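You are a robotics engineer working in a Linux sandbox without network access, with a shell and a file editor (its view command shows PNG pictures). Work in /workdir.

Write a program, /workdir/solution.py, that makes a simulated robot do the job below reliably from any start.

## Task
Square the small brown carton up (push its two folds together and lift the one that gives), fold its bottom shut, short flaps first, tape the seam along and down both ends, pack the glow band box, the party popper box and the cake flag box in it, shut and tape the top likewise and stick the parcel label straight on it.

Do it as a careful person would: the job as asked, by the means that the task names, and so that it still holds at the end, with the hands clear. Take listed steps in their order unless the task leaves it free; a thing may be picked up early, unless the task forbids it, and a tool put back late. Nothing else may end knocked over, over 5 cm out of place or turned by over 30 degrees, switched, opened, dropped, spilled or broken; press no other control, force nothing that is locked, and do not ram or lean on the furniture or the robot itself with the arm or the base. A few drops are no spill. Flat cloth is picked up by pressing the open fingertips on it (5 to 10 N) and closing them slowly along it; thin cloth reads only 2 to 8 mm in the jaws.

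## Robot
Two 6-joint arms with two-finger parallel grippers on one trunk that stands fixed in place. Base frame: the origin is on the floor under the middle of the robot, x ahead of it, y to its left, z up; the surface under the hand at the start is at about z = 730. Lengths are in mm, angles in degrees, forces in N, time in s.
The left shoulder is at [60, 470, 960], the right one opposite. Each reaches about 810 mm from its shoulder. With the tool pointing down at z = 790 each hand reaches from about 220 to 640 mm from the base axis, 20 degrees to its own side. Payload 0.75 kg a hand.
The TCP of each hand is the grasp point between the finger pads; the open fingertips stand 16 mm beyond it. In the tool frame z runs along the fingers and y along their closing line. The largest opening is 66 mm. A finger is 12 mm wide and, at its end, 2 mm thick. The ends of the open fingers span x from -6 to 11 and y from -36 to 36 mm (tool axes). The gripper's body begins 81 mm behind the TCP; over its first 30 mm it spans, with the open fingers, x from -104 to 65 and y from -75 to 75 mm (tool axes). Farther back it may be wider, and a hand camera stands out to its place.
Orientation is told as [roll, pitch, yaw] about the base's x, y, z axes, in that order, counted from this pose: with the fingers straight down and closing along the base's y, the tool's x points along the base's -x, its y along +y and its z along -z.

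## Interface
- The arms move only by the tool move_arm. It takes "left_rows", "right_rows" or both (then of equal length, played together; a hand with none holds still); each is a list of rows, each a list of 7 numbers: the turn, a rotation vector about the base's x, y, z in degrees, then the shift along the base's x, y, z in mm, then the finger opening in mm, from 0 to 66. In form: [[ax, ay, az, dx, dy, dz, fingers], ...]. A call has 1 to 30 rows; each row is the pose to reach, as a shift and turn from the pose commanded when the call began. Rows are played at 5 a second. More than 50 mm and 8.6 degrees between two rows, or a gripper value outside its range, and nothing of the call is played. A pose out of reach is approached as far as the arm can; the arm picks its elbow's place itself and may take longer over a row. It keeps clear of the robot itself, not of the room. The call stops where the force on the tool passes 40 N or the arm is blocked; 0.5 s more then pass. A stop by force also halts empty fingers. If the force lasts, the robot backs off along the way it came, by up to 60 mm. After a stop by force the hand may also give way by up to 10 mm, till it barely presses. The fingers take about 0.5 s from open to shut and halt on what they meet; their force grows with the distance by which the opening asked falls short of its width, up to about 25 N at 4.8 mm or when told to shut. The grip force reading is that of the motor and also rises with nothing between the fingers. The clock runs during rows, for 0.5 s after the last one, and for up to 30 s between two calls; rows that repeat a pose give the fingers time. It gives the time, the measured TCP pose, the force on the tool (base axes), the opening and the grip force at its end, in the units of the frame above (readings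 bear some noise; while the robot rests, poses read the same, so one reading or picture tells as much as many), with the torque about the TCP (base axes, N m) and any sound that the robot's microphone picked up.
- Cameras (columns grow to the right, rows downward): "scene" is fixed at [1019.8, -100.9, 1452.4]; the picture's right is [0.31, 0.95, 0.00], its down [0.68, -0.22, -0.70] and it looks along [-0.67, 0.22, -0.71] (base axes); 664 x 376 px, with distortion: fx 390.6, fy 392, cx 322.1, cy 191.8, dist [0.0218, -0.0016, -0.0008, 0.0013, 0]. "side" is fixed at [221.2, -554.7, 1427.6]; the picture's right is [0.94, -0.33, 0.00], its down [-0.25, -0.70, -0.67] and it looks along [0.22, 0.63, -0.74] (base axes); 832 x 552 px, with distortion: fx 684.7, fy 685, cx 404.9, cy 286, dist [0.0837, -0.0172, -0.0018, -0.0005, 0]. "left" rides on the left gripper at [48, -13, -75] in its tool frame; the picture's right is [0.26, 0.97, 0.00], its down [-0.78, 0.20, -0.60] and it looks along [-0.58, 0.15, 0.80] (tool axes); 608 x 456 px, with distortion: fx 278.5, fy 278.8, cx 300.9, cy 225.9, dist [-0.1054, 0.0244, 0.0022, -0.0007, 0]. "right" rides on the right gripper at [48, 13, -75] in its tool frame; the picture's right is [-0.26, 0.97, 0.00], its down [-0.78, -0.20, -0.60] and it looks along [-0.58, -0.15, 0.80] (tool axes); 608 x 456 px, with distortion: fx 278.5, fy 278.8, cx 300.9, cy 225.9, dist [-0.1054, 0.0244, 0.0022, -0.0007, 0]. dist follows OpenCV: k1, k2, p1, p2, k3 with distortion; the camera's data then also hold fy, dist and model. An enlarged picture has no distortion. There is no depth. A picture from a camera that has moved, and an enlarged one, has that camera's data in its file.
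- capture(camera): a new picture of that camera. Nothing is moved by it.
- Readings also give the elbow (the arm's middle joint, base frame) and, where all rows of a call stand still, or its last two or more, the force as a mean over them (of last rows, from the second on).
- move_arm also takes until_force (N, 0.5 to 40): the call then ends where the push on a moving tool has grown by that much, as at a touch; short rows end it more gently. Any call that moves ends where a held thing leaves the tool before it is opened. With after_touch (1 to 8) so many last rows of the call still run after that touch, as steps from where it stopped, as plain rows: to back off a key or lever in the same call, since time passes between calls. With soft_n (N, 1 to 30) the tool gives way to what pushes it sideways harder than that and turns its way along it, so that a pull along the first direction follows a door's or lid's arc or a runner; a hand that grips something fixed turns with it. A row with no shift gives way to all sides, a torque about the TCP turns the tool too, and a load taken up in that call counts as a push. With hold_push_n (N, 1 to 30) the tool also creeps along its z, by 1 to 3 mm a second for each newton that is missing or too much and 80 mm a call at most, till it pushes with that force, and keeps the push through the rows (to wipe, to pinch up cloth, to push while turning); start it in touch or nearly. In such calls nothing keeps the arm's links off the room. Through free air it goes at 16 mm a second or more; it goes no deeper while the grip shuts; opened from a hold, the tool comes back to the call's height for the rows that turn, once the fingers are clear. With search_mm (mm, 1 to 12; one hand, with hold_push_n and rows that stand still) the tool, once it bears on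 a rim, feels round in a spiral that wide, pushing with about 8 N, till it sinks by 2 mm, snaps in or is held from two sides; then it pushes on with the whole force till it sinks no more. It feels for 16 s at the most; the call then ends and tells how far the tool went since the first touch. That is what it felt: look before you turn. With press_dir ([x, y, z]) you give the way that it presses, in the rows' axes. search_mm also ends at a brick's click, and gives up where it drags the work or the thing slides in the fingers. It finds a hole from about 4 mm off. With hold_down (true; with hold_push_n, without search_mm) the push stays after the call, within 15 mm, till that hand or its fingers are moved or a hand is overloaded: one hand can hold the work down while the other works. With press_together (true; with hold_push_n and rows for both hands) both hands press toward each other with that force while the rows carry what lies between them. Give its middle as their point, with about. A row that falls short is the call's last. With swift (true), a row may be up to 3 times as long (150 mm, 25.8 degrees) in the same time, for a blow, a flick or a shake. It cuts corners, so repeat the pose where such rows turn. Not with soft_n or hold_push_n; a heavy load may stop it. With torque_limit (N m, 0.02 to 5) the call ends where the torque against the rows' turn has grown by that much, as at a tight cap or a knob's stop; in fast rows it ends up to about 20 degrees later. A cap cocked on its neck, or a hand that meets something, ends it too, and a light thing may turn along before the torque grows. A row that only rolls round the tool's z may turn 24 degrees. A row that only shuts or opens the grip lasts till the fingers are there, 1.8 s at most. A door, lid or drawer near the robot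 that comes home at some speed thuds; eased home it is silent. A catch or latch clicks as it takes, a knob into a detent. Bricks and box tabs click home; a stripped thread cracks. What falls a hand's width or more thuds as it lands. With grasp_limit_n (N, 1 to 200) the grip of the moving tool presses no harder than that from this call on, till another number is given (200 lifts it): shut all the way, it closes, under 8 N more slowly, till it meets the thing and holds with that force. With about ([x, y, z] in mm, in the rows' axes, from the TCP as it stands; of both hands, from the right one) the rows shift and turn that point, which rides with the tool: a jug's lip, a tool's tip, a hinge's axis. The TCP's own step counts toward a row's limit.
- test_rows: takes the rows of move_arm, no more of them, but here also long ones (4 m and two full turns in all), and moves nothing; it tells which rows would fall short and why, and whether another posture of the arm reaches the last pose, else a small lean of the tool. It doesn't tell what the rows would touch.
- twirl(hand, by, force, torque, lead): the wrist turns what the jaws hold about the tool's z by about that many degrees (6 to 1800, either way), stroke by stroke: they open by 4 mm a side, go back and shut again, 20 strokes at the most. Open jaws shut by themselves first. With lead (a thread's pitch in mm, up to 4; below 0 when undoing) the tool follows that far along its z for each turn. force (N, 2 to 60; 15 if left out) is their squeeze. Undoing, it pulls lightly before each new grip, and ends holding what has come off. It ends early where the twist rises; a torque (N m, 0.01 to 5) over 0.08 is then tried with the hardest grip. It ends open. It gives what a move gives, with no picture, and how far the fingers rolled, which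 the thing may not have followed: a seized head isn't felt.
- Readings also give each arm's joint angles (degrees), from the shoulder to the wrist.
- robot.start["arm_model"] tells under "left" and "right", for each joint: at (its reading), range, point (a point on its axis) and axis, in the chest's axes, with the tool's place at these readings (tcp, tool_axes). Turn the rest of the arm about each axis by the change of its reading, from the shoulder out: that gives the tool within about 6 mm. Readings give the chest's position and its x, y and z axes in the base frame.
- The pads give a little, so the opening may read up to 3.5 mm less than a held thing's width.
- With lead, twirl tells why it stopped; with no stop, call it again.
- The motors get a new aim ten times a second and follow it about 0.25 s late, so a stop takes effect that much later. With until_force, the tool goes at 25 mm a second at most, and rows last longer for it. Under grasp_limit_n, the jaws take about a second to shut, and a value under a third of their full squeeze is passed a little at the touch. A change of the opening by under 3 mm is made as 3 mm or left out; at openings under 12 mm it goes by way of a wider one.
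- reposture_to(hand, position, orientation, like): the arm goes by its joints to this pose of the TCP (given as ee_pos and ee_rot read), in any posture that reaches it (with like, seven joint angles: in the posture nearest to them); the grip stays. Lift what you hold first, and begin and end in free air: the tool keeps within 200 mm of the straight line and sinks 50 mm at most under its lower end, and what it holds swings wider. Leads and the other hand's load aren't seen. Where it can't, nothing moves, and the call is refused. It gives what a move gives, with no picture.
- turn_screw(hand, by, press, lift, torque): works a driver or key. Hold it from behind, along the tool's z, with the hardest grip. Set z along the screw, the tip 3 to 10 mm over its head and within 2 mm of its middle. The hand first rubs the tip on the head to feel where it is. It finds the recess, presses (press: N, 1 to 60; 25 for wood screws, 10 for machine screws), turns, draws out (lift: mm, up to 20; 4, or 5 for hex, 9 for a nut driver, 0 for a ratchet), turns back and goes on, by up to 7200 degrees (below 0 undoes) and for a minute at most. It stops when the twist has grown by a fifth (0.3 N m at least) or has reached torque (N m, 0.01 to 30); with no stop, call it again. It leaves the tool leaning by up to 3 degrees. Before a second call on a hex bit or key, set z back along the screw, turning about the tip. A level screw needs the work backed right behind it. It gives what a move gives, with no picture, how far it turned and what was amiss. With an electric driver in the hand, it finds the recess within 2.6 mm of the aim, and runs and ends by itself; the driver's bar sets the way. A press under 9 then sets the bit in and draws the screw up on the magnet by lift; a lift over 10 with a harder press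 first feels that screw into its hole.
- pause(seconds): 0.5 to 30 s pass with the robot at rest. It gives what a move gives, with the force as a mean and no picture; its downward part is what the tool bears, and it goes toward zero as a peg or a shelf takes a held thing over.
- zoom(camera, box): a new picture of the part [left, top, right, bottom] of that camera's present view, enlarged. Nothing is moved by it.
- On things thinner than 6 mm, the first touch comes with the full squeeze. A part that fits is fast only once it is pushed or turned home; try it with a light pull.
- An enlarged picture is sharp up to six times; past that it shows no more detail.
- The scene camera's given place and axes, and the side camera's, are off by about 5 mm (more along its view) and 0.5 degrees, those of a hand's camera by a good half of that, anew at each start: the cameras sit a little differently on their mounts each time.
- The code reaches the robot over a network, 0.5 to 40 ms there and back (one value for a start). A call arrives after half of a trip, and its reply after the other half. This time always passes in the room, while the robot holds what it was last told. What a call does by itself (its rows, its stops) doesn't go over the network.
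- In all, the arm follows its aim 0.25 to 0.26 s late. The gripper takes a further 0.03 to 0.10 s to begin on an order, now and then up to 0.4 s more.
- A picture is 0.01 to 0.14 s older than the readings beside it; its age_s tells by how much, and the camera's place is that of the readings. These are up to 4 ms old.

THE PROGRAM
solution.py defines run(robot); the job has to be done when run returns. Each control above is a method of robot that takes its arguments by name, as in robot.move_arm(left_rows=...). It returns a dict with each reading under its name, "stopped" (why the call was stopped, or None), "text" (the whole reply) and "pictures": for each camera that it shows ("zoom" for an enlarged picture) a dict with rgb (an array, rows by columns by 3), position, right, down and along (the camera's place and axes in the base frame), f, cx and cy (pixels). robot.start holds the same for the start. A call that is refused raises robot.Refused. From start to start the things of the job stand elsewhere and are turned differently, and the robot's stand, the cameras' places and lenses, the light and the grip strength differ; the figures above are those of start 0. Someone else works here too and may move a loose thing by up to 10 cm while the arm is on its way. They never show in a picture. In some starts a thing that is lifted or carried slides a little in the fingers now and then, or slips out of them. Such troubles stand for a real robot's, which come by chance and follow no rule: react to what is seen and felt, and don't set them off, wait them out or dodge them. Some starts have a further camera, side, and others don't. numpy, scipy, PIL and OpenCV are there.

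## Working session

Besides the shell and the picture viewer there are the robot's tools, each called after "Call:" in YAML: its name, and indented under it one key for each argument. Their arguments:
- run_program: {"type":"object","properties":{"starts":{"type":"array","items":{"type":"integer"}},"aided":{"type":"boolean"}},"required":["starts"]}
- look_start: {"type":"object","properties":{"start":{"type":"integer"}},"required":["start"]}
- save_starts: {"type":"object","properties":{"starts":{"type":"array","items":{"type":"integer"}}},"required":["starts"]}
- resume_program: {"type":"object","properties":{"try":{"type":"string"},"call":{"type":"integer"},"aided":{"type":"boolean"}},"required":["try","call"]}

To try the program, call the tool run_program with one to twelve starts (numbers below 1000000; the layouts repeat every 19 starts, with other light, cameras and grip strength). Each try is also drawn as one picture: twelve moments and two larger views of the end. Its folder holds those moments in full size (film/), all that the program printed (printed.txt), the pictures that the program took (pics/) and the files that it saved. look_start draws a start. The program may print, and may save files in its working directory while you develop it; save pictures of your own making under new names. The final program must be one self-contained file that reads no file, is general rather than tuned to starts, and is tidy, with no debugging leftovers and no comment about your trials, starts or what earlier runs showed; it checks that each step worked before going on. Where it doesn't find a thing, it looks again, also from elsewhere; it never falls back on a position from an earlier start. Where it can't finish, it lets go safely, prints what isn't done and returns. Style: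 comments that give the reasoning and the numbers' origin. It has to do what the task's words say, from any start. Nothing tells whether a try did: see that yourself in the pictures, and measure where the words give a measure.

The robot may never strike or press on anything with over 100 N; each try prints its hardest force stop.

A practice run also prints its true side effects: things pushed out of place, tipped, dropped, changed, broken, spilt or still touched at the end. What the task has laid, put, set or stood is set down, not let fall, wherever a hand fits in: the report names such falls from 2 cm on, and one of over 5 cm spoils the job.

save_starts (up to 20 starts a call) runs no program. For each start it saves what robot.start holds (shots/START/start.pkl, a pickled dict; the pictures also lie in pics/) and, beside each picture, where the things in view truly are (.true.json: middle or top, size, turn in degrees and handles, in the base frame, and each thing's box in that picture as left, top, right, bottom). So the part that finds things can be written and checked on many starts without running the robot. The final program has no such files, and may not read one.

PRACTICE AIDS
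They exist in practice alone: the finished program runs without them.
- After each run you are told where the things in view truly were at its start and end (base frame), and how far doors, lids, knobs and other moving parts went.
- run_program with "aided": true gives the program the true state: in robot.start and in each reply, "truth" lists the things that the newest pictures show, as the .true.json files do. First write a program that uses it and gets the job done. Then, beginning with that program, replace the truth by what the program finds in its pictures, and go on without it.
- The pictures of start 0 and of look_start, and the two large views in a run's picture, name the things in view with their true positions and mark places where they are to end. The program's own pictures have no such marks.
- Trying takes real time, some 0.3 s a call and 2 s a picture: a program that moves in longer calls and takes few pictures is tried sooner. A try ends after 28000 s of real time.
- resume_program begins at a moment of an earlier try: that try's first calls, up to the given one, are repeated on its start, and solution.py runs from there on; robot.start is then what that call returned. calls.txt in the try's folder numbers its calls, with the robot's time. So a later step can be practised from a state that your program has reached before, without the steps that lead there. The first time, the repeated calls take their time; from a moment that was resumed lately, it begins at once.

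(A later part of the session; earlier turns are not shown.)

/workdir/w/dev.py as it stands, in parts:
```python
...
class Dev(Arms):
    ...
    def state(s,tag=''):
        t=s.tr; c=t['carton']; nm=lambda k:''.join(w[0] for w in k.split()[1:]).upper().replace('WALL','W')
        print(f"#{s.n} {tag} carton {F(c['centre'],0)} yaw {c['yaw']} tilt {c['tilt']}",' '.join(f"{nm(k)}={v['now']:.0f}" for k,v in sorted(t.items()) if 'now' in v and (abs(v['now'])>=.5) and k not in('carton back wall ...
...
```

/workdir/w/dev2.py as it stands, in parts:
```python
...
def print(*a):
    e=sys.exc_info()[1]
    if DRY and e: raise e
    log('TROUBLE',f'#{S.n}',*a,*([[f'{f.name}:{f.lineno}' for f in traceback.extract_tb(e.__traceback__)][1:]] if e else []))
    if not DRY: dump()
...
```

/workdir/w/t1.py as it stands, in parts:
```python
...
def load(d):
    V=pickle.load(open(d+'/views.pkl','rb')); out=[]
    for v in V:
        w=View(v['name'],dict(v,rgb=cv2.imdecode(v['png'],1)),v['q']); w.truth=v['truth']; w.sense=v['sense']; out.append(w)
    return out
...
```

```bash
cd /workdir; cut -c1-220 runs/109_start26/log.txt | tail -32; tail -42 runs/109_start26/trace.txt | cut -c1-200
```

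```text
#49 carton v28 [375.8,31.7] az 90.2 sh 2 [0,0,0,0] r0.56 | true [380,30] az 90.0 sh 2 [0,0,0,0] 
#59 carton v32 [352.6,34.6] az 90.4 sh 2 [0,0,0,0] r0.54 | true [357,33] az 90.0 sh 2 [0,0,0,0] 
#83 carton v36 [359.2,4.5] az 91.8 sh 85 [0,0,0,0] r0.47 | true [363.1,1.2] az 91.0 sh 86 [0,0,0,0] 
== 2 standing it bottom up at call 83, 264s 283 MB
#85 jump left
#86 jump right
#100 jump left
#101 jump right
#105 carton v40 [332.4,2.2] az 82.1 sh 88 [3,0,2,0] r0.47 | true [336.8,0.9] az 82.0 sh 89 [-0,0,0,0] 
== 3 folding the short bottom flaps at call 105, 301s 289 MB
#117 carton v44 [333,3] az 83.0 sh 87 [68,2,65,-2] r0.51 | true [335.5,2.3] az 82.0 sh 88 [69,0,65,0] 
== 4 shutting the bottom at call 117, 323s 291 MB
#133 carton v48 [356.5,1.6] az 82.5 sh 88 [88,2,86,60] r0.47 | true [359.7,0.3] az 83.0 sh 87 [89,0,86,60] 
#151 carton v50 [352.3,3.2] az 84.0 sh 88 [90,88,90,88] r0.61 | true [355.9,-0.1] az 84.0 sh 88 [90,90,90,90] 
== 5 taping the bottom at call 151, 391s 302 MB
#154 tape gun v51 [405,-339.8,768] yaw 1.1 r0.77 | true None 
#171 held_gun v54 None  | true [23.5,-7.2,105.1] hang 75.5 pry -5.5 5s
#177 jump right
#178 STOPPED stopped in row 8 (right hand): the force on the tool passed its limit at 44 N (the reading
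TROUBLE #178 Trouble with taping the bottom: stopped in row 8 (right hand): the force on the tool passed its limit at 44 N (the readings are from after the stop); the commanded pose is now the measured one ['tape_half:20
#181 jump right
#184 STOPPED stopped in row 8 (right hand): the force on the tool passed its limit at 49 N (the reading
TROUBLE #184 Trouble with taping the bottom: stopped in row 8 (right hand): the force on the tool passed its limit at 49 N (the readings are from after the stop); the commanded pose is now the measured one ['let_go:1649'
#187 jump right
#190 STOPPED stopped in row 8 (right hand): the force on the tool passed its limit at 50 N (the reading
TROUBLE #190 Trouble with taping the bottom: stopped in row 8 (right hand): the force on the tool passed its limit at 50 N (the readings are from after the stop); the commanded pose is now the measured one ['let_go:1649'
#193 jump right
#196 STOPPED stopped in row 8 (right hand): the force on the tool passed its limit at 48 N (the reading
TROUBLE #196 Trouble with taping the bottom: stopped in row 8 (right hand): the force on the tool passed its limit at 48 N (the readings are from after the stop); the commanded pose is now the measured one ['let_go:1649'
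#199 jump right
#202 STOPPED stopped in row 8 (right hand): the force on the tool passed its limit at 47 N (the reading
FAILED #202 ['let_go:1649', 'put_gun:2026', 'move:370', 'play2:2635', 'play:2467', 'play:353']
#146 play2:2635 r p=[408,-227,1102] e=[-2,0.9,-0.7] F=[-10,-4,-5] w=66.0 
#147 play2:2635 r p=[408,-227,1102] e=[-1.9,1,-0.6] F=[-10,-4,-6] w=66.0 
#149 play2:2635 r p=[268,-219,1105] e=[-0.4,-1.6,2.8] F=[6,5,6] w=66.0 
#150 play2:2635 r p=[268,-219,1105] e=[-0.5,-1.6,2.7] F=[7,5,4] w=66.0 
#152 play2:2635 r p=[467,-342,975] e=[-0.5,1.3,1.9] F=[-10,-3,-3] w=66.0 
#153 play2:2635 r p=[467,-342,975] e=[-0.3,1.3,2] F=[-9,-3,-3] w=66.0 
#155 play2:2635 r p=[351,-358,835] e=[2,1.1,1.6] F=[9,2,-4] w=66.0 
#157 play2:2635 r p=[351,-358,765] e=[1.7,1.2,2] F=[1,1,4] w=49.9 
#158 play2:2635 r p=[350,-359,762] e=[0.9,-0.4,-0.7] F=[2,-1,4] w=49.9 
#159 play2:2635 r p=[348,-359,763] e=[-1.2,-0.2,0.3] F=[0,-1,3] w=49.9 
#160 play2:2635 r p=[348,-359,762] e=[-0.9,0.3,-1.1] F=[2,-1,5] w=21.9 
#161 play2:2635 r p=[454,-357,925] e=[-3.3,0.1,-6.5] F=[-12,-3,-5] w=33.6 
#162 play2:2635 r p=[505,-355,945] e=[-2.5,0.7,-5.7] F=[-13,-3,-6] w=33.3 
#163 play2:2635 r p=[468,-369,995] e=[-1.9,1,-6.2] F=[13,4,-3] w=21.8 
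#164 play2:2635 r p=[369,-399,1028] e=[-0.6,0.7,-2.3] F=[10,4,-2] w=21.8 
#167 play2:2635 r p=[368,-400,1029] e=[-2.2,-0.4,-0.7] F=[5,2,-4] w=21.8 
#168 play2:2635 r p=[314,-274,1042] e=[-1.4,-1.3,-2.7] F=[2,0,-0] w=22.6 
#169 play2:2635 r p=[314,-275,1042] e=[-1.2,-1.5,-1.8] F=[2,1,-10] w=22.6 
#172 play2:2635 r p=[369,-400,1029] e=[-1,0.4,-1] F=[4,-0,1] w=21.9 
#175 play2:2635 r p=[370,-400,1026] e=[-0.4,-0.3,-4.5] F=[-2,-0,-3] w=21.8 
#176 play2:2635 r p=[457,-360,994] e=[0.1,-3.3,12.2] F=[-9,-2,13] w=25.6 
#178 play2:2635 r p=[457,-350,974] e=[0,0,0] F=[-7,-2,2] w=32.2 
#179 play2:2635 r p=[453,-348,1106] e=[2.2,3,2.6] F=[-11,-3,-11] w=22.3 
#180 play2:2635 r p=[374,-395,1036] e=[3.5,5,5.5] F=[9,3,-0] w=22.3 
#182 play2:2635 r p=[370,-400,1028] e=[-0.1,0.1,-1.7] F=[6,2,-5] w=22.3 
#183 play2:2635 r p=[458,-357,986] e=[1.2,-0,4.3] F=[-9,-4,1] w=22.6 
#184 play2:2635 r p=[456,-359,970] e=[0,0,0] F=[-10,-2,-4] w=22.6 
#185 play2:2635 r p=[451,-357,1101] e=[1.6,2.1,1.1] F=[-11,-3,-11] w=22.6 
#186 play2:2635 r p=[373,-399,1034] e=[3.5,0.9,3.5] F=[10,4,-0] w=22.6 
#188 play2:2635 r p=[370,-400,1029] e=[0.3,-0,-0.6] F=[6,1,-4] w=22.6 
#189 play2:2635 r p=[457,-358,979] e=[0.1,-1.5,-2.8] F=[-10,-4,-6] w=22.6 
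#190 play2:2635 r p=[454,-360,970] e=[0,0,0] F=[-10,-2,-6] w=22.8 
#191 play2:2635 r p=[452,-357,1102] e=[3.8,2.9,2.4] F=[-11,-4,-11] w=22.6 
#192 play2:2635 r p=[374,-397,1034] e=[4.1,2.8,4.3] F=[10,4,-0] w=22.6 
#194 play2:2635 r p=[371,-400,1030] e=[0.6,-0.1,-0.4] F=[9,2,-2] w=22.6 
#195 play2:2635 r p=[456,-355,978] e=[-0.9,1.8,-3] F=[-10,-3,-6] w=22.6 
#196 play2:2635 r p=[455,-358,970] e=[0,0,0] F=[-10,-2,-4] w=22.8 
#197 play2:2635 r p=[452,-358,1102] e=[2.5,1.2,2.2] F=[-12,-2,-10] w=22.6 
#198 play2:2635 r p=[373,-401,1036] e=[3.2,-0.8,5.6] F=[10,2,-1] w=22.6 
#200 play2:2635 r p=[370,-401,1030] e=[-0.3,-0.6,-0.1] F=[8,2,-3] w=22.6 
#201 play2:2635 r p=[455,-357,978] e=[-2,-0.2,-3.6] F=[-10,-4,-6] w=22.6 
#202 play2:2635 r p=[455,-359,970] e=[0,0,0] F=[-11,-2,-5] w=22.8 
```

```bash
cd /workdir && for s in 1010 23 30 32 40; do echo == $s; grep "held_gun\|probe\|TROUBLE\|STOPPED\|   tape" runs/109_start$s/log.txt | sed -e 's/ yaw [0-9.-]* tilt [0-9]*//' -e 's/believed.*heard//' -e "s/'rip'/R/g" | cut -c1-130; done
```

```text
== 1010
#169 held_gun v54 [46,-16.1,45.7] hang 53.3 pry -0.4 r0.65 | true [46.2,-16.4,44.2] hang 53.1 pry -0.5 4s
#177 held_gun v56 [48,-16.9,48.7] hang 52.1 pry 0.4 r0.53 | true [48.1,-16.1,45] hang 51.6 pry -0.7 3s
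   probe #182 2119 gunaz 80.2 wall 80.5 roller n -126.0 v -0.7 z -63.9  [R, R]
   tape ......#########
#261 held_gun v78 [50.8,-16.9,38.9] hang 48.0 pry 0.4 r0.73 | true [51.5,-16.5,36.2] hang 47.7 pry -0.2 3s
#269 held_gun v80 [52.9,-17.3,37.3] hang 45.0 pry 0.8 r0.58 | true [52.4,-16.8,33.9] hang 44.3 pry 0.1 3s
   probe #273 2119 gunaz 80.8 wall 81.5 roller n -125.1 v 1.0 z -57.6  [R, R]
   tape ###############
#503 held_gun v132 [47.6,-16.9,45.7] hang 46.0 pry 0.4 r0.66 | true [50.1,-16.7,37.7] hang 48.3 pry -0.1 3s
#511 held_gun v134 [51.6,-17.3,39.1] hang 47.2 pry 0.8 r0.64 | true [50.3,-16,36.4] hang 46.6 pry -0.1 3s
   probe #515 2119 gunaz 80.3 wall 85.5 roller n -126.4 v 9.8 z -60.2  [R, R, 'snap', R]
   tape #.....#########
#595 held_gun v156 [52.2,-16.9,42.8] hang 47.0 pry 0.4 r0.76 | true [51.7,-16.7,36.6] hang 47.5 pry -0.1 3s
#603 held_gun v158 [50.9,-17.3,41] hang 46.5 pry 0.8 r0.61 | true [51.1,-15.9,35.5] hang 46.9 pry -0.6 3s
   probe #608 2119 gunaz 81.5 wall 85.5 roller n -125.7 v 10.4 z -61.5  [R, R, 'snap', R]
   tape ###############
== 23
#172 held_gun v54 [49.2,-16.5,45.8] hang 47.8 pry -0.0 r0.58 | true [49.2,-17.1,40.5] hang 48.4 pry -0.5 3s
#180 held_gun v56 [50.6,-15.7,34.5] hang 44.6 pry -0.8 r0.49 | true [51.7,-16,36.5] hang 43.2 pry -1.0 3s
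   probe #184 2119 gunaz 79.7 wall 81.6 roller n -125.3 v 5.2 z -67.7  [R, R]
   tape .......########
#263 held_gun v78 [47.4,-16.1,40] hang 50.1 pry -0.4 r0.63 | true [48.2,-16.9,43.3] hang 49.4 pry -0.3 3s
#271 held_gun v80 [48.7,-16.1,41.4] hang 49.4 pry -0.4 r0.48 | true [49.4,-16.6,43.4] hang 48.2 pry -0.8 4s
   probe #275 2119 gunaz 80.9 wall 80.5 roller n -125.1 v -2.1 z -66.3  [R, R]
   tape ###############
#485 held_gun v128 [48.7,-16.5,44.7] hang 46.0 pry -0.0 r0.54 | true [50.1,-17.4,39.9] hang 48.4 pry -0.6 3s
#492 held_gun v130 [52.4,-16.1,41.1] hang 45.0 pry -0.4 r0.47 | true [51.2,-16.3,37.7] hang 45.8 pry -1.2 3s
   probe #499 2119 gunaz 77.3 wall 85.4 roller n -127.6 v 22.4 z -77.2  [R, R, R]
   tape #.....#########
#579 held_gun v152 [53.7,-16.1,40.5] hang 47.5 pry -0.4 r0.75 | true [53.2,-16.9,39.5] hang 46.9 pry -0.5 3s
#587 held_gun v154 [53.2,-16.5,39.2] hang 46.8 pry -0.0 r0.58 | true [53.8,-16.6,38.6] hang 46.4 pry -0.5 3s
   probe #594 2119 gunaz 71.6 wall 84.5 roller n -130.6 v 40.8 z -74.8  [R]
#597 held_gun v157 None  | true [59.1,-7.8,27.2] hang 34.4 pry -8.0 3s
   probe #604 2119 gunaz 64.5 wall 84.5 roller n -136.1 v 48.3 z -77.2  []
#607 held_gun v160 None  | true [61.7,-7.9,21.3] hang 28.6 pry -7.6 3s
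   probe #614 2119 gunaz 61.0 wall 84.5 roller n -136.5 v 86.9 z -74.8  []
#621 held_gun v163 None  | true [62.9,-7.3,18.1] hang 25.5 pry -8.2 3s
   tape ###############
== 30
#158 held_gun v50 [51.6,-14.1,35] hang 43.0 pry -2.2 r0.47 | true [54.7,-14.8,33.9] hang 45.6 pry -3.0 3s
#166 held_gun v52 [53.4,-16.1,26.8] hang 40.0 pry -0.4 r0.50 | true [58.7,-15.9,27.9] hang 40.1 pry -1.0 3s
   probe #170 2119 gunaz 79.0 wall 81.0 roller n -125.7 v 3.3 z -65.9  [R, R]
   tape ......#########
#245 held_gun v74 None  | true [31.7,-15.6,61.8] hang 64.7 pry -0.7 3s
   tape #########......
TROUBLE #261 Trouble with taping the rest of the bottom: the tape has not stuck all the way ['tape_half:2063']
#286 held_gun v85 [50.4,-16.9,39.1] hang 47.5 pry 0.4 r0.66 | true [55,-16.5,38] hang 47.8 pry 0.2 4s
#293 held_gun v87 [52.8,-19.4,36.2] hang 43.8 pry 2.6 r0.41 | true [57,-16.1,34.1] hang 43.6 pry -0.4 3s
   probe #298 2119 gunaz 82.2 wall 83.0 roller n -125.0 v 6.4 z -66.0  [R, R]
   tape ###############
#503 held_gun v135 [48.6,-16.9,41] hang 48.7 pry 0.4 r0.61 | true [53.4,-16,39.9] hang 48.8 pry -0.5 3s
#511 held_gun v137 [50,-17.4,43.5] hang 48.0 pry 0.8 r0.50 | true [54.5,-16.4,39.4] hang 48.3 pry 0.1 3s
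   probe #516 2119 gunaz 84.6 wall 86.1 roller n -125.4 v 4.5 z -58.8  [R, R, 'snap', R]
   tape #.....#########
#593 held_gun v159 [49.4,-16.5,48.9] hang 51.5 pry -0.0 r0.60 | true [53.6,-15.4,47] hang 52.3 pry -0.6 3s
#601 held_gun v161 [48.8,-16.9,48.2] hang 52.8 pry 0.4 r0.52 | true [54.1,-15.6,47.7] hang 53.1 pry -0.8 3s
   probe #605 2119 gunaz 83.3 wall 85.1 roller n -125.8 v 3.2 z -58.7  [R, R, R, 'snap', R]
#615 STOPPED short right hand out of reach, approached as far as the arm can: row 1 (row 1: the arm can't take that pose from this
TROUBLE #615 Trouble with taping the rest of the top: right hand out of reach, approached as far as the arm can: row 1 (row 1: the
#656 held_gun v171 [47.6,-16.9,48.4] hang 46.5 pry 0.4 r0.64 | true [54.7,-15.7,41.8] hang 49.4 pry -0.5 3s
#664 held_gun v173 [53.3,-17,47.9] hang 50.4 pry 0.4 r0.50 | true [57.4,-15.8,45.9] hang 50.8 pry -0.3 3s
   probe #668 2119 gunaz 85.1 wall 86.1 roller n -126.5 v 3.7 z -60.1  [R, R, R, 'snap', R]
   tape ###############
== 32
#185 held_gun v56 [49.1,-16.5,43.8] hang 50.5 pry -0.0 r0.61 | true [51.6,-17,44.9] hang 50.7 pry -0.1 4s
#193 held_gun v58 [50.6,-16.5,43.9] hang 50.9 pry -0.0 r0.51 | true [54.5,-16.6,46.2] hang 50.1 pry -0.6 3s
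   probe #199 2119 gunaz 79.2 wall 79.0 roller n -124.5 v 1.6 z -73.8  [R, R]
   tape ......#########
#278 held_gun v80 [48,-16.9,44] hang 47.2 pry 0.4 r0.58 | true [52.7,-16.7,42.4] hang 49.4 pry -0.2 3s
#286 held_gun v82 [52.4,-16.1,41.1] hang 45.0 pry -0.4 r0.51 | true [55,-16.8,38.3] hang 45.4 pry -0.3 3s
   probe #290 2119 gunaz 82.1 wall 81.9 roller n -125.7 v 4.9 z -56.7  [R, R]
   tape ###############
#508 held_gun v132 [49.4,-16.9,40.4] hang 49.0 pry 0.4 r0.65 | true [52.6,-17.8,42.2] hang 49.2 pry -0.3 3s
#516 held_gun v134 [50.9,-16.5,43.4] hang 49.9 pry -0.0 r0.54 | true [53.9,-17.3,44.2] hang 49.9 pry -0.5 3s
   probe #520 2119 gunaz 80.9 wall 85.1 roller n -126.6 v 11.1 z -65.3  [R, R, 'snap', R]
   tape ......#########
#600 held_gun v156 [48.6,-16.5,38.8] hang 49.5 pry -0.0 r0.63 | true [52,-17.2,41.9] hang 49.0 pry -0.3 3s
#608 held_gun v158 [50.4,-16.1,45.1] hang 49.0 pry -0.4 r0.50 | true [53.1,-17.5,43] hang 49.9 pry -0.2 3s
   probe #612 2119 gunaz 82.7 wall 85.1 roller n -125.9 v 5.2 z -62.9  [R, R, 'snap', R]
   tape ###############
== 40
#174 held_gun v54 [48.5,-16,50] hang 53.5 pry -0.4 r0.64 | true [51.3,-18.6,53.1] hang 54.6 pry -0.2 4s
#182 held_gun v56 [47.6,-16.5,51.9] hang 54.0 pry -0.0 r0.47 | true [52.2,-18.5,54.7] hang 55.5 pry 0.1 4s
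   probe #188 2119 gunaz 81.5 wall 81.7 roller n -124.9 v 9.8 z -66.7  [R, R, R]
   tape ......#########
#265 held_gun v78 [49.6,-16.1,46.5] hang 52.5 pry -0.4 r0.61 | true [52.3,-18.3,50.4] hang 53.3 pry -0.1 3s
#273 held_gun v80 [49.3,-16.5,49.2] hang 53.0 pry -0.0 r0.49 | true [52.9,-18.3,52.4] hang 54.2 pry -0.4 3s
   probe #278 2119 gunaz 82.1 wall 82.6 roller n -124.8 v -3.1 z -70.1  [R, R]
   tape ###############
#487 held_gun v128 [48.6,-16.5,40] hang 49.5 pry -0.0 r0.66 | true [52,-18.7,46.5] hang 49.9 pry -0.3 3s
#495 held_gun v130 [50,-16.1,46.9] hang 49.9 pry -0.4 r0.52 | true [53.4,-18.6,47.3] hang 50.6 pry -0.1 3s
   probe #499 2119 gunaz 84.5 wall 86.5 roller n -125.4 v -0.2 z -55.2  [R, R, R, 'snap', R]
   tape #.....#########
#578 held_gun v152 [50.9,-17,46.8] hang 48.0 pry 0.4 r0.65 | true [52.6,-18.8,45.4] hang 50.1 pry 0.4 3s
#586 held_gun v154 [49.4,-16.9,46.8] hang 47.5 pry 0.4 r0.52 | true [55,-18,45.5] hang 49.0 pry 0.2 3s
   probe #590 2119 gunaz 85.2 wall 86.5 roller n -124.8 v 0.6 z -62.6  [R, R, R, 'snap', R]
   tape ###############
```

View /workdir/runs/109_start26/film.png

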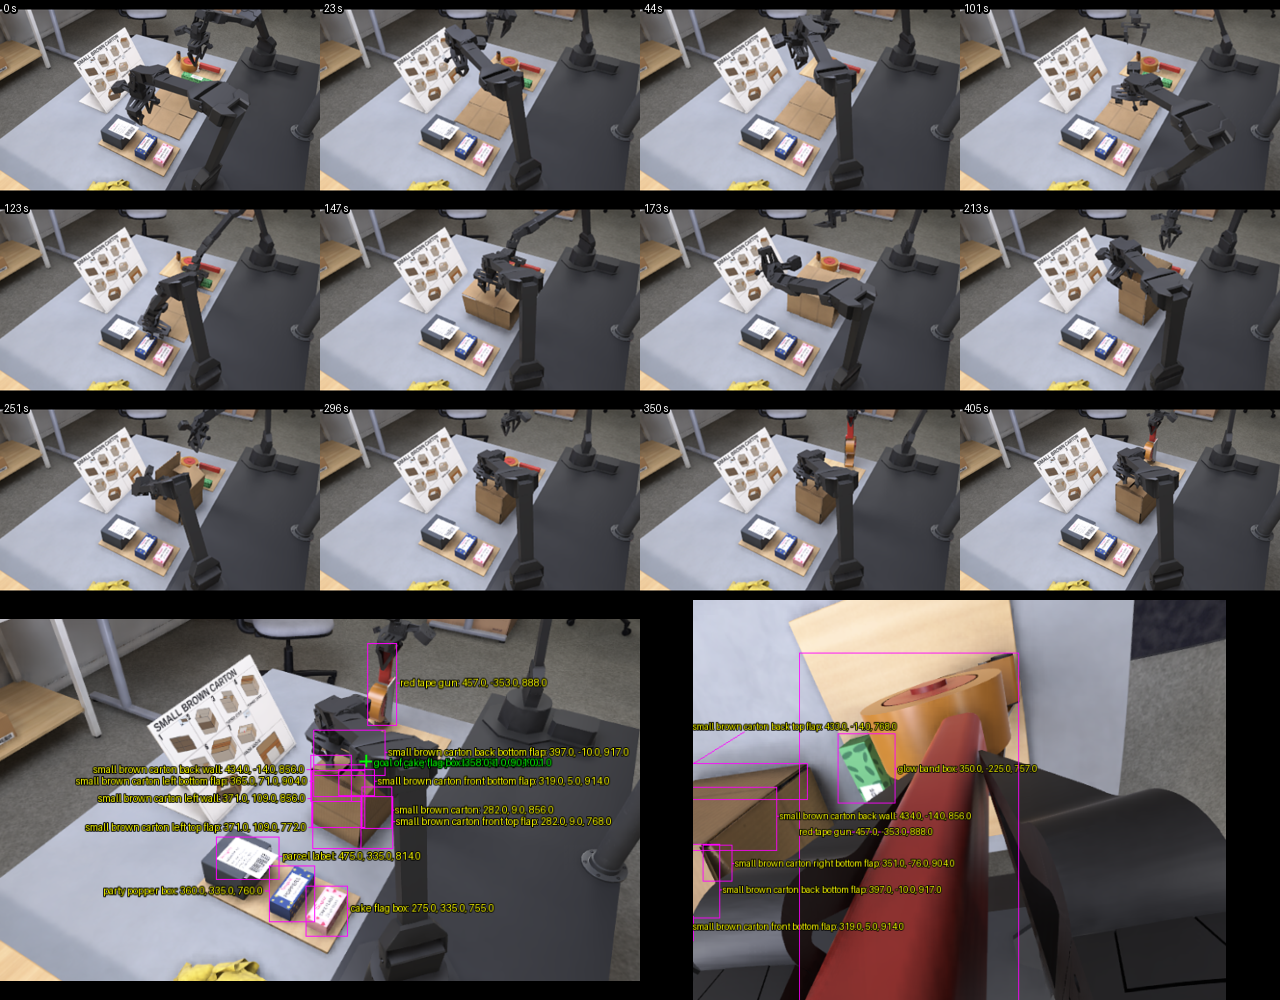

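```bash
cd /workdir && grep -l "state.pkl" w/*.py | tr '\n' ' '; cat w/rl.py | head -40; grep "#615\|#61[0-4]" runs/109_start30/log.txt runs/109_start30/trace.txt | cut -c1-420; grep "carton v" runs/109_start23/log.txt | cut -c1-130 | sed -n 9,24p; sed -n 497,516p w/job.py; sed -n 420,428p w/find.py
```

```text
w/an3.py w/an4.py w/an6.py w/bot.py w/dev.py w/dev2.py w/e46.py w/t47.py w/vz.py SIDE={'left':1,'right':-1}
def roll(b,c0,az0,c1,az1,off,th=10,f=14,top=915,st=None):
    """c0,c1: wall middles at start/end; off: clamp offset (x,z) at start"""
    def at(c,az,rho,gap,f=0,up=0):
        u=heading(az); M=Rz(az-90)@Ry(rho); out={}
        for h,s in SIDE.items():
            R=M@Ry(-45)@lean(-90*s,90-th)
            out[h]=(*tip(c+M@vec(off[0],s*(113.7+gap),off[1])+up*Z,R,(-4,0,16)),50,-s*f*u)
        return out
    up=lambda c:vec(c[0],c[1],top)
    for h in HANDS: b.jump(h,*at(c0,az0,0,50,0,130)[h][:2],flipped=True)
    b.move([at(c0,az0,0,25,0,60),at(c0,az0,0,15)]); b.settle(*HANDS); b.move([at(c0,az0,0,0,f)],step=4); st('clamp')
    b.move([at(up(c0),az0,0,0,f)],step=20); st('up')
    b.move([at(up(c0+(c1-c0)*k),az0+(az1-az0)*k,90*k,0,f) for k in np.linspace(0,1,15)[1:]],step=20); st('rolled')
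    b.move([at(c1+15*Z,az1,90,0,f)],step=20); b.move([at(c1-2*Z,az1,90,0,f)],step=4); st('down')
    b.move([at(c1-2*Z,az1,90,0,0),at(c1,az1,90,15)],step=5); b.move([at(c1,az1,90,45,0,40),at(c1,az1,90,50,0,150)]); st('off')
def right_up(b,c0,az0,c1,az1,st):
    def at(c,az,rho,g,back=0):
        M=Rz(az-90)@Ry(rho); R=M@lean(0,59)
        return {h:(c+M@vec(-110,s*111.7,20)+back*(-R[:,2] if rho==0 else Z),R,g) for h,s in SIDE.items()}
    for h in HANDS: p,R,g=at(c0,az0,0,40,55)[h]; b.jump(h,p+110*Z,R)
    b.move([at(c0,az0,0,40,50)],step=25); b.move([at(c0,az0,0,40)],step=10); b.settle(*HANDS); st('at')
    b.move([at(c0,az0,0,0)]); b.move([at(c0,az0,0,0)]); st('grip')
    mid=lambda k:np.r_[(c0+k*(c1-c0))[:2],TABLE+18+78.5*cos(90*k)+52*sin(90*k)]
    b.move([at(mid(k),az0+k*(az1-az0),90*k,0) for k in np.linspace(0,1,13)],step=15); st('rolled')
    b.move([at(c1-1*Z,az1,90,0)],step=5); b.move([at(c1-1*Z,az1,90,40)]); b.move([at(c1,az1,90,40,35)],step=15); st('off')
runs/109_start30/log.txt:#615 STOPPED short right hand out of reach, approached as far as the arm can: row 1 (row 1: the arm can't take that pose from this posture; short by 0.0 mm and 3.0 degrees)
runs/109_start30/log.txt:TROUBLE #615 Trouble with taping the rest of the top: right hand out of reach, approached as far as the arm can: row 1 (row 1: the arm can't take that pose from this posture; short by 0.0 mm and 3.0 degrees) ['tape_half:2055', 'put_gun:2028', 'move:370', 'play2:2635', 'play:2467', 'play:353']
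runs/109_start30/trace.txt:#610 play2:2635 r p=[370,-400,1029] e=[-0.1,-0.1,-0.7] F=[4,1,-8] w=21.7 
runs/109_start30/trace.txt:#611 play2:2635 r p=[512,-497,976] e=[-1.2,0.2,-5] F=[-9,1,-5] w=21.7 
runs/109_start30/trace.txt:#612 play2:2635 r p=[411,-515,767] e=[4,-0.5,3.6] F=[3,-1,9] w=21.8 
runs/109_start30/trace.txt:#613 play2:2635 r p=[411,-515,766] e=[4.1,-0.5,3] F=[6,-1,17] w=21.7 
runs/109_start30/trace.txt:#614 play2:2635 r p=[410,-515,766] e=[2.5,-0.6,2.6] F=[5,1,17] w=21.7 
runs/109_start30/trace.txt:#615 play2:2635 r p=[410,-515,766] e=[0,0,0] F=[3,-1,0] w=49.7 
#217 carton v64 [350.9,0.4] az 135.9 sh 88 [90,90,90,90] r0.54 | true [354.4,-1] az 135.0 sh 88 [90,90,90,90] 
#228 carton v68 [351.1,-0.4] az 224.8 sh 88 [90,90,90,90] r0.55 | true [355,-0.7] az 224.0 sh 88 [90,90,90,90] 
#239 carton v72 [351.1,0.5] az 263.7 sh 88 [90,90,90,90] r0.57 | true [354.3,-0.5] az 263.0 sh 88 [90,90,90,90] 
#297 carton v84 [350.6,0.6] az 83.8 sh 88 [90,90,90,90] r0.52 | true [353.3,0.6] az 83.0 sh 88 [90,90,90,90] 
#319 carton v88 [469.2,8.1] az 91.6 sh 90 [0,0,0,0] r0.51 | true [473,2] az 91.0 sh 90 [0,0,0,0] 
#333 carton v92 [363.4,2.8] az 85.6 sh 90 [0,0,0,-2] r0.47 | true [365.6,1.1] az 84.0 sh 92 [-1,-1,-0,1] 
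#344 carton v96 [362.7,-1.8] az 82.0 sh 90 [0,-8,0,-10] r0.49 | true [366.2,-3.9] az 81.0 sh 92 [-1,-8,-0,-8] 
#369 carton v102 [364.2,-4.6] az 82.5 sh 90 [0,-8,0,-8] r0.44 | true [367.4,-3.6] az 82.0 sh 92 [-1,-8,-0,-8] 
#394 carton v108 [362.8,-2.2] az 82.2 sh 90 [0,-8,0,-8] r0.41 | true [366.2,-2.9] az 81.0 sh 92 [-1,-8,-0,-8] 3s
#419 carton v114 [358.1,-3.6] az 81.3 sh 90 [-2,-8,0,-8] r0.39 | true [361.1,-3.2] az 80.0 sh 92 [-1,-8,-0,-8] 3s
#431 carton v118 [358.2,-0.6] az 81.5 sh 90 [62,-8,68,-10] r0.51 | true [361.1,-3.2] az 80.0 sh 92 [63,-8,67,-8] 
#447 carton v122 [367.8,-3.1] az 82.2 sh 90 [88,-8,86,67] r0.52 | true [370.2,-3.8] az 81.0 sh 92 [87,-8,89,67] 
#465 carton v124 [366.7,-0.5] az 83.7 sh 90 [90,88,90,88] r0.62 | true [369.5,-2.2] az 83.0 sh 92 [90,90,90,90] 
#520 carton v134 [368,-2.2] az 84.2 sh 90 [90,90,90,90] r0.50 | true [370.5,-2.1] az 83.0 sh 92 [90,90,90,90] 
#531 carton v138 [351.9,0.4] az 134.7 sh 90 [90,90,90,90] r0.50 | true [353.9,-0.4] az 134.0 sh 92 [90,90,90,90] 
#543 carton v142 [350.6,0.8] az 225.7 sh 90 [90,90,90,90] r0.54 | true [352.5,-1.1] az 225.0 sh 92 [90,90,90,90] 
    def see_turned(self, goal):
        self.carton = goal
        self.see_carton()
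        if self.carton.lying != goal.lying:
            raise Trouble('the carton has not turned')

    def stand_up(self):
        """The flaps that face the robot come up; they are the bottom."""
        if self.carton.lying:
            if self.carton.shear < 70:
                self.square()
            self.roll(Carton(SPOT - 15 * X, 81.), (-12, 35), 915)

    def turn_over(self):
        """Two quarter turns. The first sets the carton far out, so that its open end, facing the robot, is in reach."""
        if not self.carton.lower:
            self.roll(Carton((470, 10), 90., lying=True, lower=90.), (-48, 12), 895)
        if self.carton.lying:
            self.set_upright()

def fit_carton(views, guess):
    """The carton as the pictures show it, or None. If it isn't as expected, it is sought farther off,
    and an open tube also at other shears."""
    near = refine_carton(views, guess, 45, 12)
    if rating('carton', views, near) > .42:
        return near
    shears = (2, 20, 40, 60, 80) if guess.lying and not guess.lower else (guess.shear,)
    far = (refine_carton(views, guess.but(shear=a), 120, 24) for a in shears)
    return best_of('carton', views, itertools.chain([near], far), .33)
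```

```bash
cd /workdir && sed -n '/^class Traveller/,$p' w/room.py; sed -n 101,163p w/job.py
```

```text
class Traveller(Arms):
    """Arms that find their way between the things of the room."""

    # A high posture on the arm's own side, where the wrist can bend over.
    HUB = vec(20, 0, 115, 0, 30, 0)

    def __init__(self, robot):
        super().__init__(robot)
        # Besides table and stand, the arms keep out of the middle of the bench's far side, where the instruction card
        # has its place and the job needs no room.
        self.room = {'table': [Block((500, 0, TABLE - 50), np.eye(3), (1000, 2000, 100))],
                     'stand': [Block((28, 0, 800), np.eye(3), (300, 1240, 66))],
                     'back of the bench': [Block((800, 0, 860), np.eye(3), (300, 600, 280))]}

    def blocks(self, *without):
        return [block for name, blocks in self.room.items() if name not in without for block in blocks]

    def balls(self, h, q):
        return arm_balls(h, q, self.grip[h] if self.load[h] is not None else 66, self.load[h])

    def ease(self, way, flipped=(), without=('table', 'carton'), blocks=None, fingers=True):
        """The least room that the stops of a way leave, toward things, each other and the joints' limits."""
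        least, blocks = 99., self.blocks(*without) if blocks is None else blocks
        for stop in way:
            bodies = []
            for h, (p, R, opening, *_) in stop.items():
                q = solve(h, p, R, h in flipped)
                least = min(least, comfort(h, q))
                if q is not None:
                    bodies.append(arm_balls(h, q, opening if fingers else None))
            if bodies:
                least = min(least, gaps(np.vstack(bodies), blocks).min(), apart(*bodies) if len(bodies) > 1 else 99)
        return least

    def route(self, h, goal, other, pace):
        """Joint postures from here to the goal that keep 20 mm off all things, or as far off as the ends do."""
        start, blocks = self.aim[h], self.blocks()
        ends = [self.balls(h, q) for q in (start, goal)]
        wanted = np.minimum(gaps(np.array(ends), blocks), 20) - 1.5
        wanted_other = min(20, *(apart(end, other) for end in ends)) - 1.5

        def raised(q, by):
            p, R = forward(h, q)
            return inverse(h, p + by, R, q)

        def detours():
            """The straight way, ways over the top, and at last ways at random."""
            yield []
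            hub = np.r_[self.HUB[:3], (start[3:] + goal[3:]) / 2]
            for by in (50 * Z, 110 * Z, 110 * Z - 60 * SIGN[h] * Y, 180 * Z - 60 * SIGN[h] * Y):
                first, last = raised(start, by), raised(goal, by)
                yield from ([first], [last], [first, last], [first, hub, last])
            chance = np.random.default_rng(0)
            for _ in range(150):
                yield [q + chance.normal(0, 1, 6) * vec(12, 12, 15, 15, 8, 20)
                       for q in (start, (start + goal) / 2, goal)]

        for stations in detours():
            if all(margin(q) > 5 and q[4] * goal[4] > 0 and comfort(h, q) > 0 for q in stations):
                path = [start]
                for q in stations + [goal]:
                    path += list(np.linspace(path[-1], q, int(np.abs(q - path[-1]).max() / pace) + 2)[1:])
                fine = np.array([self.balls(h, (a + b) / 2) for a, b in zip(path, path[1:])]
                                + [self.balls(h, q) for q in path])
                if (gaps(fine, blocks) > wanted).all() and apart(fine.reshape(-1, 4), other) > wanted_other:
        return None

    def travel(self, goals, openings=None):
        """Bring one arm or both to joint postures. A wrist that has to bend over does so at the hub, clear of all
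        things."""
        bent = [h for h in goals if goals[h][4] * self.aim[h][4] < 0]
        if bent:
            hubs = {h: np.r_[self.HUB[:3], goals[h][3], 30 * np.sign(self.aim[h][4]), goals[h][5]] for h in bent}
            self.travel(hubs)
            for h in bent:
                self.jump(h, hubs[h] * vec(1, 1, 1, 1, -1, 1))
        # Friction alone can read as a force and stop a free move; it is then planned anew from there.
        for tries_left in (2, 1, 0):
            try:
                self.play(self.journey(goals, {**self.grip, **(openings or {})}))
                break
            except Stopped:
                if not tries_left:
                    raise
        for h, q in goals.items():
            if self.unsure[h] or norm(self.error(h)) > 12:
                self.jump(h, q)

    def journey(self, goals, openings):
        """Rows for both arms' routes: played together if they keep 20 mm apart, else one arm waits. A loaded arm goes 5
        degrees a row instead of 7, so that its load doesn't swing."""
        pace = 7 if all(self.load[h] is None for h in goals) else 5
        for order in itertools.permutations(goals):
            at, paths = dict(self.aim), {}
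            for h in order:
                paths[h] = self.route(h, goals[h], self.balls(OTHER[h], at[OTHER[h]]), pace)
                at[h] = goals[h]
            if all(path is not None for path in paths.values()):
                break
        else:
            raise Trouble('there is no free way for the arms')
        for h in goals:
            self.trim[h] = np.zeros(6)
        lengths = [len(paths[h]) for h in order]
        for delay in (0, lengths[0] // 2, lengths[0]):
            rows = [{h: paths[h][np.clip(k - delay * n, 0, lengths[n] - 1)] for n, h in enumerate(order)}
                    for k in range(1, max(lengths[0], lengths[-1] + delay) + 1)]
            if len(order) == 1 or all(apart(*(self.balls(h, q) for h, q in row.items())) > 20 for row in rows):
                break
        return [{h: (q, openings[h] if 2 * k >= len(rows) else self.grip[h], np.zeros(6)) for h, q in row.items()}
                for k, row in enumerate(rows, 1)]

    def approach(self, stop, flipped=()):
        """Travel to a stop of a way."""
        goals = {h: solve(h, *stop[h][:2], h in flipped) for h in stop}
        for h, q in goals.items():
            if q is None or margin(q - self.offset[h]) < 2:
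                raise Trouble(f'the {h} arm does not reach {np.round(stop[h][0])}')
        self.travel(goals, {h: stop[h][2] for h in stop})
    def idle(self):
        return [h for h in HANDS if self.load[h] is None]

    def see_carton(self, hands=None, steep=False, **expected):
        """Look at the carton from both ends, from 420 away so that all of it shows, and from more places if it isn't as
        expected. A steep view shows its inside. Returns the pictures."""
        guess, views = self.carton.but(**expected), []
        self.note('carton', guess)
        target = vec(*guess.place, guess.c[2] + 10)
        for bearing, slope in [(20, 31)] * steep + [(25, 48), (-25, 48), (0, 35)]:
            views += self.watch({h: self.station(h, target, 420, 90 * SIDE[h] + bearing, slope)
                                 for h in hands or self.idle()})
            carton = fit_carton(views, guess) if len(views) > 1 else None
            if carton:
                break
        carton = carton or best_of('carton', views, filter(None, (fit_carton(views, other) for other in self.maybe)))
        if not carton:
            raise Trouble('the carton is not to be seen as it should be')
        self.note('carton', carton)
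        self.maybe = []
        return views

    def see(self, name, h, bearing):
        """Look at a thing from close above, then from two other places. Failing that, the whole table is searched
        unless a hand is busy; what turns up there is only noted, to be looked at closely by the next try."""
        guess, boards = self.things[name], [self.things[board] for board in BOARDS if board in self.things]
        views = []
        for distance, turned, slope in ((300, 0, 21), (380, 40, 30), (380, -40, 30)):
            views += self.watch({h: self.station(h, guess.centre, distance, bearing + turned, slope)})
            thing = fit_thing(name, views, guess, boards)
            if thing:
                self.note(name, thing)
                return thing
        for more in self.survey() if len(self.idle()) == 2 and not self.push[OTHER[h]].any() else ():
            views += more
            thing = search(views, name, ON_TABLE, boards)
            if thing:
                self.note(name, thing)
                break
        raise Trouble(f'the {name} is not where it was')

    def still_there(self, name, *hands):
        return stays(name, [self.picture(h) for h in hands], self.things[name])

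    def arrive(self, stop, flipped=(), name='carton'):
        """Approach a stop, and make sure that no one has moved the thing while the arms were on their way."""
        before = self.things[name]
        self.approach(stop, flipped)
        if not self.still_there(name, *(HANDS if name == 'carton' else stop)):
            if name == 'carton':
                self.see_carton()
            else:
                self.see(name, *stop, 90)
            if norm(self.things[name].centre - before.centre) > 8:
                raise Trouble(f'someone has moved the {name}')
            self.approach(stop, flipped)


# ---------------------------------------------------------------- the job

# Where the carton stands for folding, taping and packing: both hands reach all round it there.
SPOT = vec(350, 0, 0)
```

```bash
cd /workdir && cat w/t49.py; cat w/vz.py | head -30; grep -n "#61[5-9]\|#62[0-9]" runs/109_start30/trace.txt | cut -c1-150; python3 - <<'EOF'
import pickle,numpy as np
d=pickle.load(open('/workdir/runs/109_start30/state.pkl','rb'))
for l in d['lags']:
    if l['h']=='right' and l['step']==17 and abs(l['sent'][5])>168: print(np.round(l['sent'],1),np.round(l['aim'],1),np.round(l['trim'],1))
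EOF
grep "carton v" runs/109_start23/log.txt | tail -4 | cut -c1-60; ls runs/109_start23/pics | tail -60 | grep png | tr '\n' ' '
```

```text
exec(open('/workdir/w/vz.py').read())
ims=[]
for a in sys.argv[1:]:
    d,ks=a.split(':'); d=glob.glob(f'/workdir/runs/{d}')[0]
    for k in ks.split(','):
        p=glob.glob(f'{d}/pics/{int(k):03d}_*.png')[0]; im=cv2.imread(p)[...,::-1].copy()
        im=cv2.resize(im[10:290,160:450],None,fx=1.35,fy=1.35,interpolation=cv2.INTER_CUBIC)
        cv2.putText(im,os.path.basename(d)[9:]+' '+os.path.basename(p)[:-4],(4,18),0,.6,(255,255,0),2); ims.append(im)
show(ims,4)
"""offline vision tools"""
import pickle,glob,time,sys,os
for f in('core','room','eye','find','job'):
    if os.path.exists(f'/workdir/w/{f}.py'): exec(compile(open(f'/workdir/w/{f}.py').read(),f+'.py','exec'))
_s=open('/workdir/w/dev2.py').read(); exec(_s[_s.index('def F('):_s.index('class Spy')]); exec(_s[_s.index('def live('):_s.index('REAL=')])
np.set_printoptions(precision=2,suppress=True,linewidth=170)
class Run:
    def __init__(s,d):
        s.d=d if os.path.exists(d) else glob.glob(f'/workdir/runs/{d}')[0]; D=pickle.load(open(s.d+'/state.pkl','rb')); s.D=D; s.name=os.path.basename(s.d)
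        s.fits=live(D['fits']); s.shots={x['index']:x for x in live(D['shots'])}
        s.pics=[p for p in sorted(glob.glob(s.d+'/pics/*.png'),key=lambda p:int(os.path.basename(p).split('_')[0])) ][-len(s.shots):]
    def view(s,i):
        v=object.__new__(View); v.__dict__.update(s.shots[i]); v.free=cv2.imdecode(v.free,0); v.rgb=cv2.imread(s.pics[i-1])[...,::-1].copy()
        assert v.name in s.pics[i-1]
        if v.state["step"]==0 and i<=26 and 1 in s.D["states"]:
            E=s.D['states'][1][2]['offset']; o=OTHER[v.name]; q=v.readings[o]+E[o]
            v.hide(arm_balls(o,q,66)); v.hide(np.c_[np.linspace(shoulder(o),links(o,q)[0],9),np.full(9,45)])
        return v
    def views(s,f): return [s.view(i) for i in f['views']]
def runs(pat): return [Run(d) for d in sorted(glob.glob(f'/workdir/runs/{pat}')) if os.path.exists(d+'/state.pkl') and 'fits' in pickle.load(open(d+'/state.pkl','rb'))]
def show(ims,cols,w=None,out='m1'):
    if w: ims=[cv2.resize(i,(w,int(i.shape[0]*w/i.shape[1])),interpolation=cv2.INTER_AREA if w<i.shape[1] else cv2.INTER_CUBIC) for i in ims]
    ims=[i if i.ndim==3 else np.dstack([i]*3) for i in ims]; H=max(i.shape[0] for i in ims); W=max(i.shape[1] for i in ims)
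    ims=[np.pad(np.clip(i,0,255).astype(np.uint8),((0,H-i.shape[0]),(0,W-i.shape[1]),(0,0))) for i in ims]; ims+=[ims[0]*0]*(-len(ims)%cols)
    cv2.imwrite(f'/workdir/w/{out}.png',np.vstack([np.hstack(ims[k:k+cols]) for k in range(0,len(ims),cols)])[...,::-1])
def draw(v,thing,col=(0,255,0),im=None,k=2):
    im=cv2.resize(v.rgb,None,fx=k,fy=k,interpolation=cv2.INTER_CUBIC) if im is None else im
    if thing is not None:
        for p in v.project(in_sight(v,*outline(thing))[:,0]): cv2.circle(im,np.int32(np.round((p+.5)*k-.5)),1,col,-1)
    return im
431:#615 play2:2635 r p=[410,-515,766] e=[0,0,0] F=[3,-1,0] w=49.7 
432:#616 play2:2635 r p=[396,-515,884] e=[-13.2,0.5,-12.3] F=[1,1,-11] w=21.8 
433:#617 play2:2635 r p=[358,-401,1018] e=[-12.2,-1.1,-11.9] F=[4,-0,-9] w=21.7 
434:#619 play2:2635 r p=[366,-401,1037] e=[-4.5,-1.1,7.2] F=[-8,-1,-7] w=21.7 
435:#620 play2:2635 r p=[512,-497,974] e=[-0.8,-0,-7.1] F=[-9,1,-6] w=21.7 
436:#621 play2:2635 r p=[411,-515,766] e=[3.7,-0.8,3.1] F=[3,-2,8] w=21.8 
437:#622 play2:2635 r p=[410,-515,765] e=[2.6,-0.5,2.4] F=[4,-2,13] w=21.7 
438:#623 play2:2635 r p=[410,-515,765] e=[2.5,-0.5,2.3] F=[4,-0,18] w=21.7 
439:#624 play2:2635 r p=[410,-515,766] e=[2.4,-0.8,2.6] F=[2,-1,0] w=49.7 
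440:#625 play2:2635 r p=[401,-514,847] e=[-5.6,0.5,-6.1] F=[0,0,-6] w=49.7 
441:#626 play2:2635 r p=[508,-451,972] e=[-1.9,0.4,-1.1] F=[-12,-1,-3] w=65.7 
442:#627 play2:2635 r p=[508,-451,972] e=[-1.8,0.4,-1] F=[-11,-1,-3] w=65.7 
443:#629 play2:2635 l p=[356,111,960] e=[-6.2,10.1,-19.7] F=[-1,-0,-6] w=65.9 
[ -3.   30.7  65.4   2.6  82.2 168.3] [ -2.3  31.1  66.1   0.   82.8 168.5] [ 0.1 -0.   0.1 -0.1 -0.5 -0.1]
[ -2.6  18.6  72.3   2.6  85.7 168.7] [ -1.9  21.2  72.5   0.   86.3 169. ] [ 0.1 -0.   0.1 -0.1 -0.5 -0.1]
[ -3.1  31.8  63.3   2.7  83.2 168.4] [ -2.3  32.3  64.    0.   83.7 168.7] [ 0.1  0.2  0.  -0.1 -0.5  0. ]
[ -2.6  19.6  70.6   2.7  86.4 168.8] [ -1.9  22.4  70.6   0.   86.9 169.1] [ 0.1  0.2  0.  -0.1 -0.5  0. ]
#543 carton v142 [350.6,0.8] az 225.7 sh 90 [90,90,90,90] r0
#555 carton v146 [350.5,3.8] az 263.4 sh 90 [90,90,90,90] r0
#640 carton v166 [350,3.4] az 83.8 sh 90 [90,90,90,90] r0.47
#674 carton v173 [348.7,4.8] az 84.6 sh 90 [90,90,90,90] r0.
596_right.png 604_left.png 605_right.png 607_left.png 608_right.png 612_right.png 614_right.png 629_left.png 630_right.png 637_left.png 638_right.png 645_scene.png 647_left.png 648_right.png 655_scene.png 657_left.png 658_right.png 665_scene.png 671_left.png 672_right.png 685_right.png 690_left.png 691_right.png 694_left.png 698_left.png 706_left.png 708_left.png 709_right.png 725_left.png 726_right.png 
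```

```bash
cd /workdir && python3 - <<'EOF'
import pickle,numpy as np
np.set_printoptions(suppress=True,linewidth=170)
d=pickle.load(open('/workdir/runs/109_start30/state.pkl','rb'))
L=[l for l in d['lags'] if l['h']=='right' and l['step']==17]
for i,l in enumerate(L):
    if l['aim'][1]>20 and l['aim'][4]<70 and l['aim'][5]>100 and i>18: print(i,np.round(l['sent'],1),np.round(l['read'],1),np.round(l['trim'],1))
EOF
python3 - <<'EOF'
import cv2,numpy as np
ims=[cv2.imread(f'/workdir/runs/109_start23/pics/{n}.png') for n in('672_right','726_right','645_scene','665_scene')]
a=[cv2.resize(i[20:300,140:480],None,fx=1.8,fy=1.8,interpolation=cv2.INTER_CUBIC) for i in ims[:2]]
cv2.imwrite('/workdir/w/m1.png',np.hstack(a))
EOF
```

```text
27 [ -8.   24.5 120.7   2.6  32.8 163.2] [ -8.   24.1 120.3   3.1  33.4 162.9] [0. 0. 0. 0. 0. 0.]
28 [ -7.8  24.9 121.1   2.1  32.7 163.8] [ -7.6  24.1 120.5   1.7  32.8 164.6] [-0.2 -0.4 -0.4  0.5  0.1 -0.6]
29 [ -8.1  25.3 121.2   2.7  33.2 163.2] [ -8.1  24.1 120.6   3.3  33.  163.2] [ 0.1 -0.8 -0.5 -0.1 -0.4  0. ]
34 [ -8.   24.5 120.7   2.6  32.8 163.2] [ -7.9  24.2 120.4   2.4  33.2 163.4] [0. 0. 0. 0. 0. 0.]
35 [ -8.   24.9 121.    2.8  32.8 163.3] [ -8.   24.2 120.5   3.   33.2 163.9] [ 0.  -0.4 -0.3 -0.2 -0.  -0.1]
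36 [ -7.9  25.2 121.2   2.4  32.9 162.8] [ -7.9  24.2 120.5   2.7  33.1 163.9] [-0.1 -0.7 -0.5  0.2 -0.1  0.3]
37 [ -7.9  25.2 121.2   2.4  32.9 162.8] [ -7.8  24.2 120.5   2.2  33.2 164.3] [-0.1 -0.7 -0.5  0.2 -0.1  0.3]
46 [ -8.1  25.2 119.4   2.6  33.5 163.4] [ -8.   25.2 119.4   2.9  33.7 162.9] [0. 0. 0. 0. 0. 0.]
47 [ -8.   25.1 119.4   2.3  33.7 164. ] [ -7.8  25.3 119.4   2.2  33.6 164.1] [-0.1  0.  -0.   0.3 -0.2 -0.6]
48 [ -8.2  25.  119.4   2.7  34.  163.4] [ -8.   24.9 119.5   2.9  33.9 163.1] [ 0.1  0.2  0.  -0.1 -0.5  0. ]
49 [ -8.2  25.  119.4   2.7  34.  163.4] [ -8.1  25.  119.5   2.8  33.9 163.4] [ 0.1  0.2  0.  -0.1 -0.5  0. ]
70 [ -8.   24.5 120.7   2.6  32.8 163.2] [ -7.9  24.5 120.4   2.4  33.1 164. ] [0. 0. 0. 0. 0. 0.]
71 [ -8.   24.6 121.    2.7  33.  162.6] [ -8.   24.6 120.5   3.1  33.3 163.1] [ 0.  -0.  -0.3 -0.2 -0.2  0.5]
72 [ -8.   24.6 121.    2.7  33.  162.6] [ -7.9  24.7 121.    2.6  32.9 162.9] [ 0.  -0.  -0.3 -0.2 -0.2  0.5]
```

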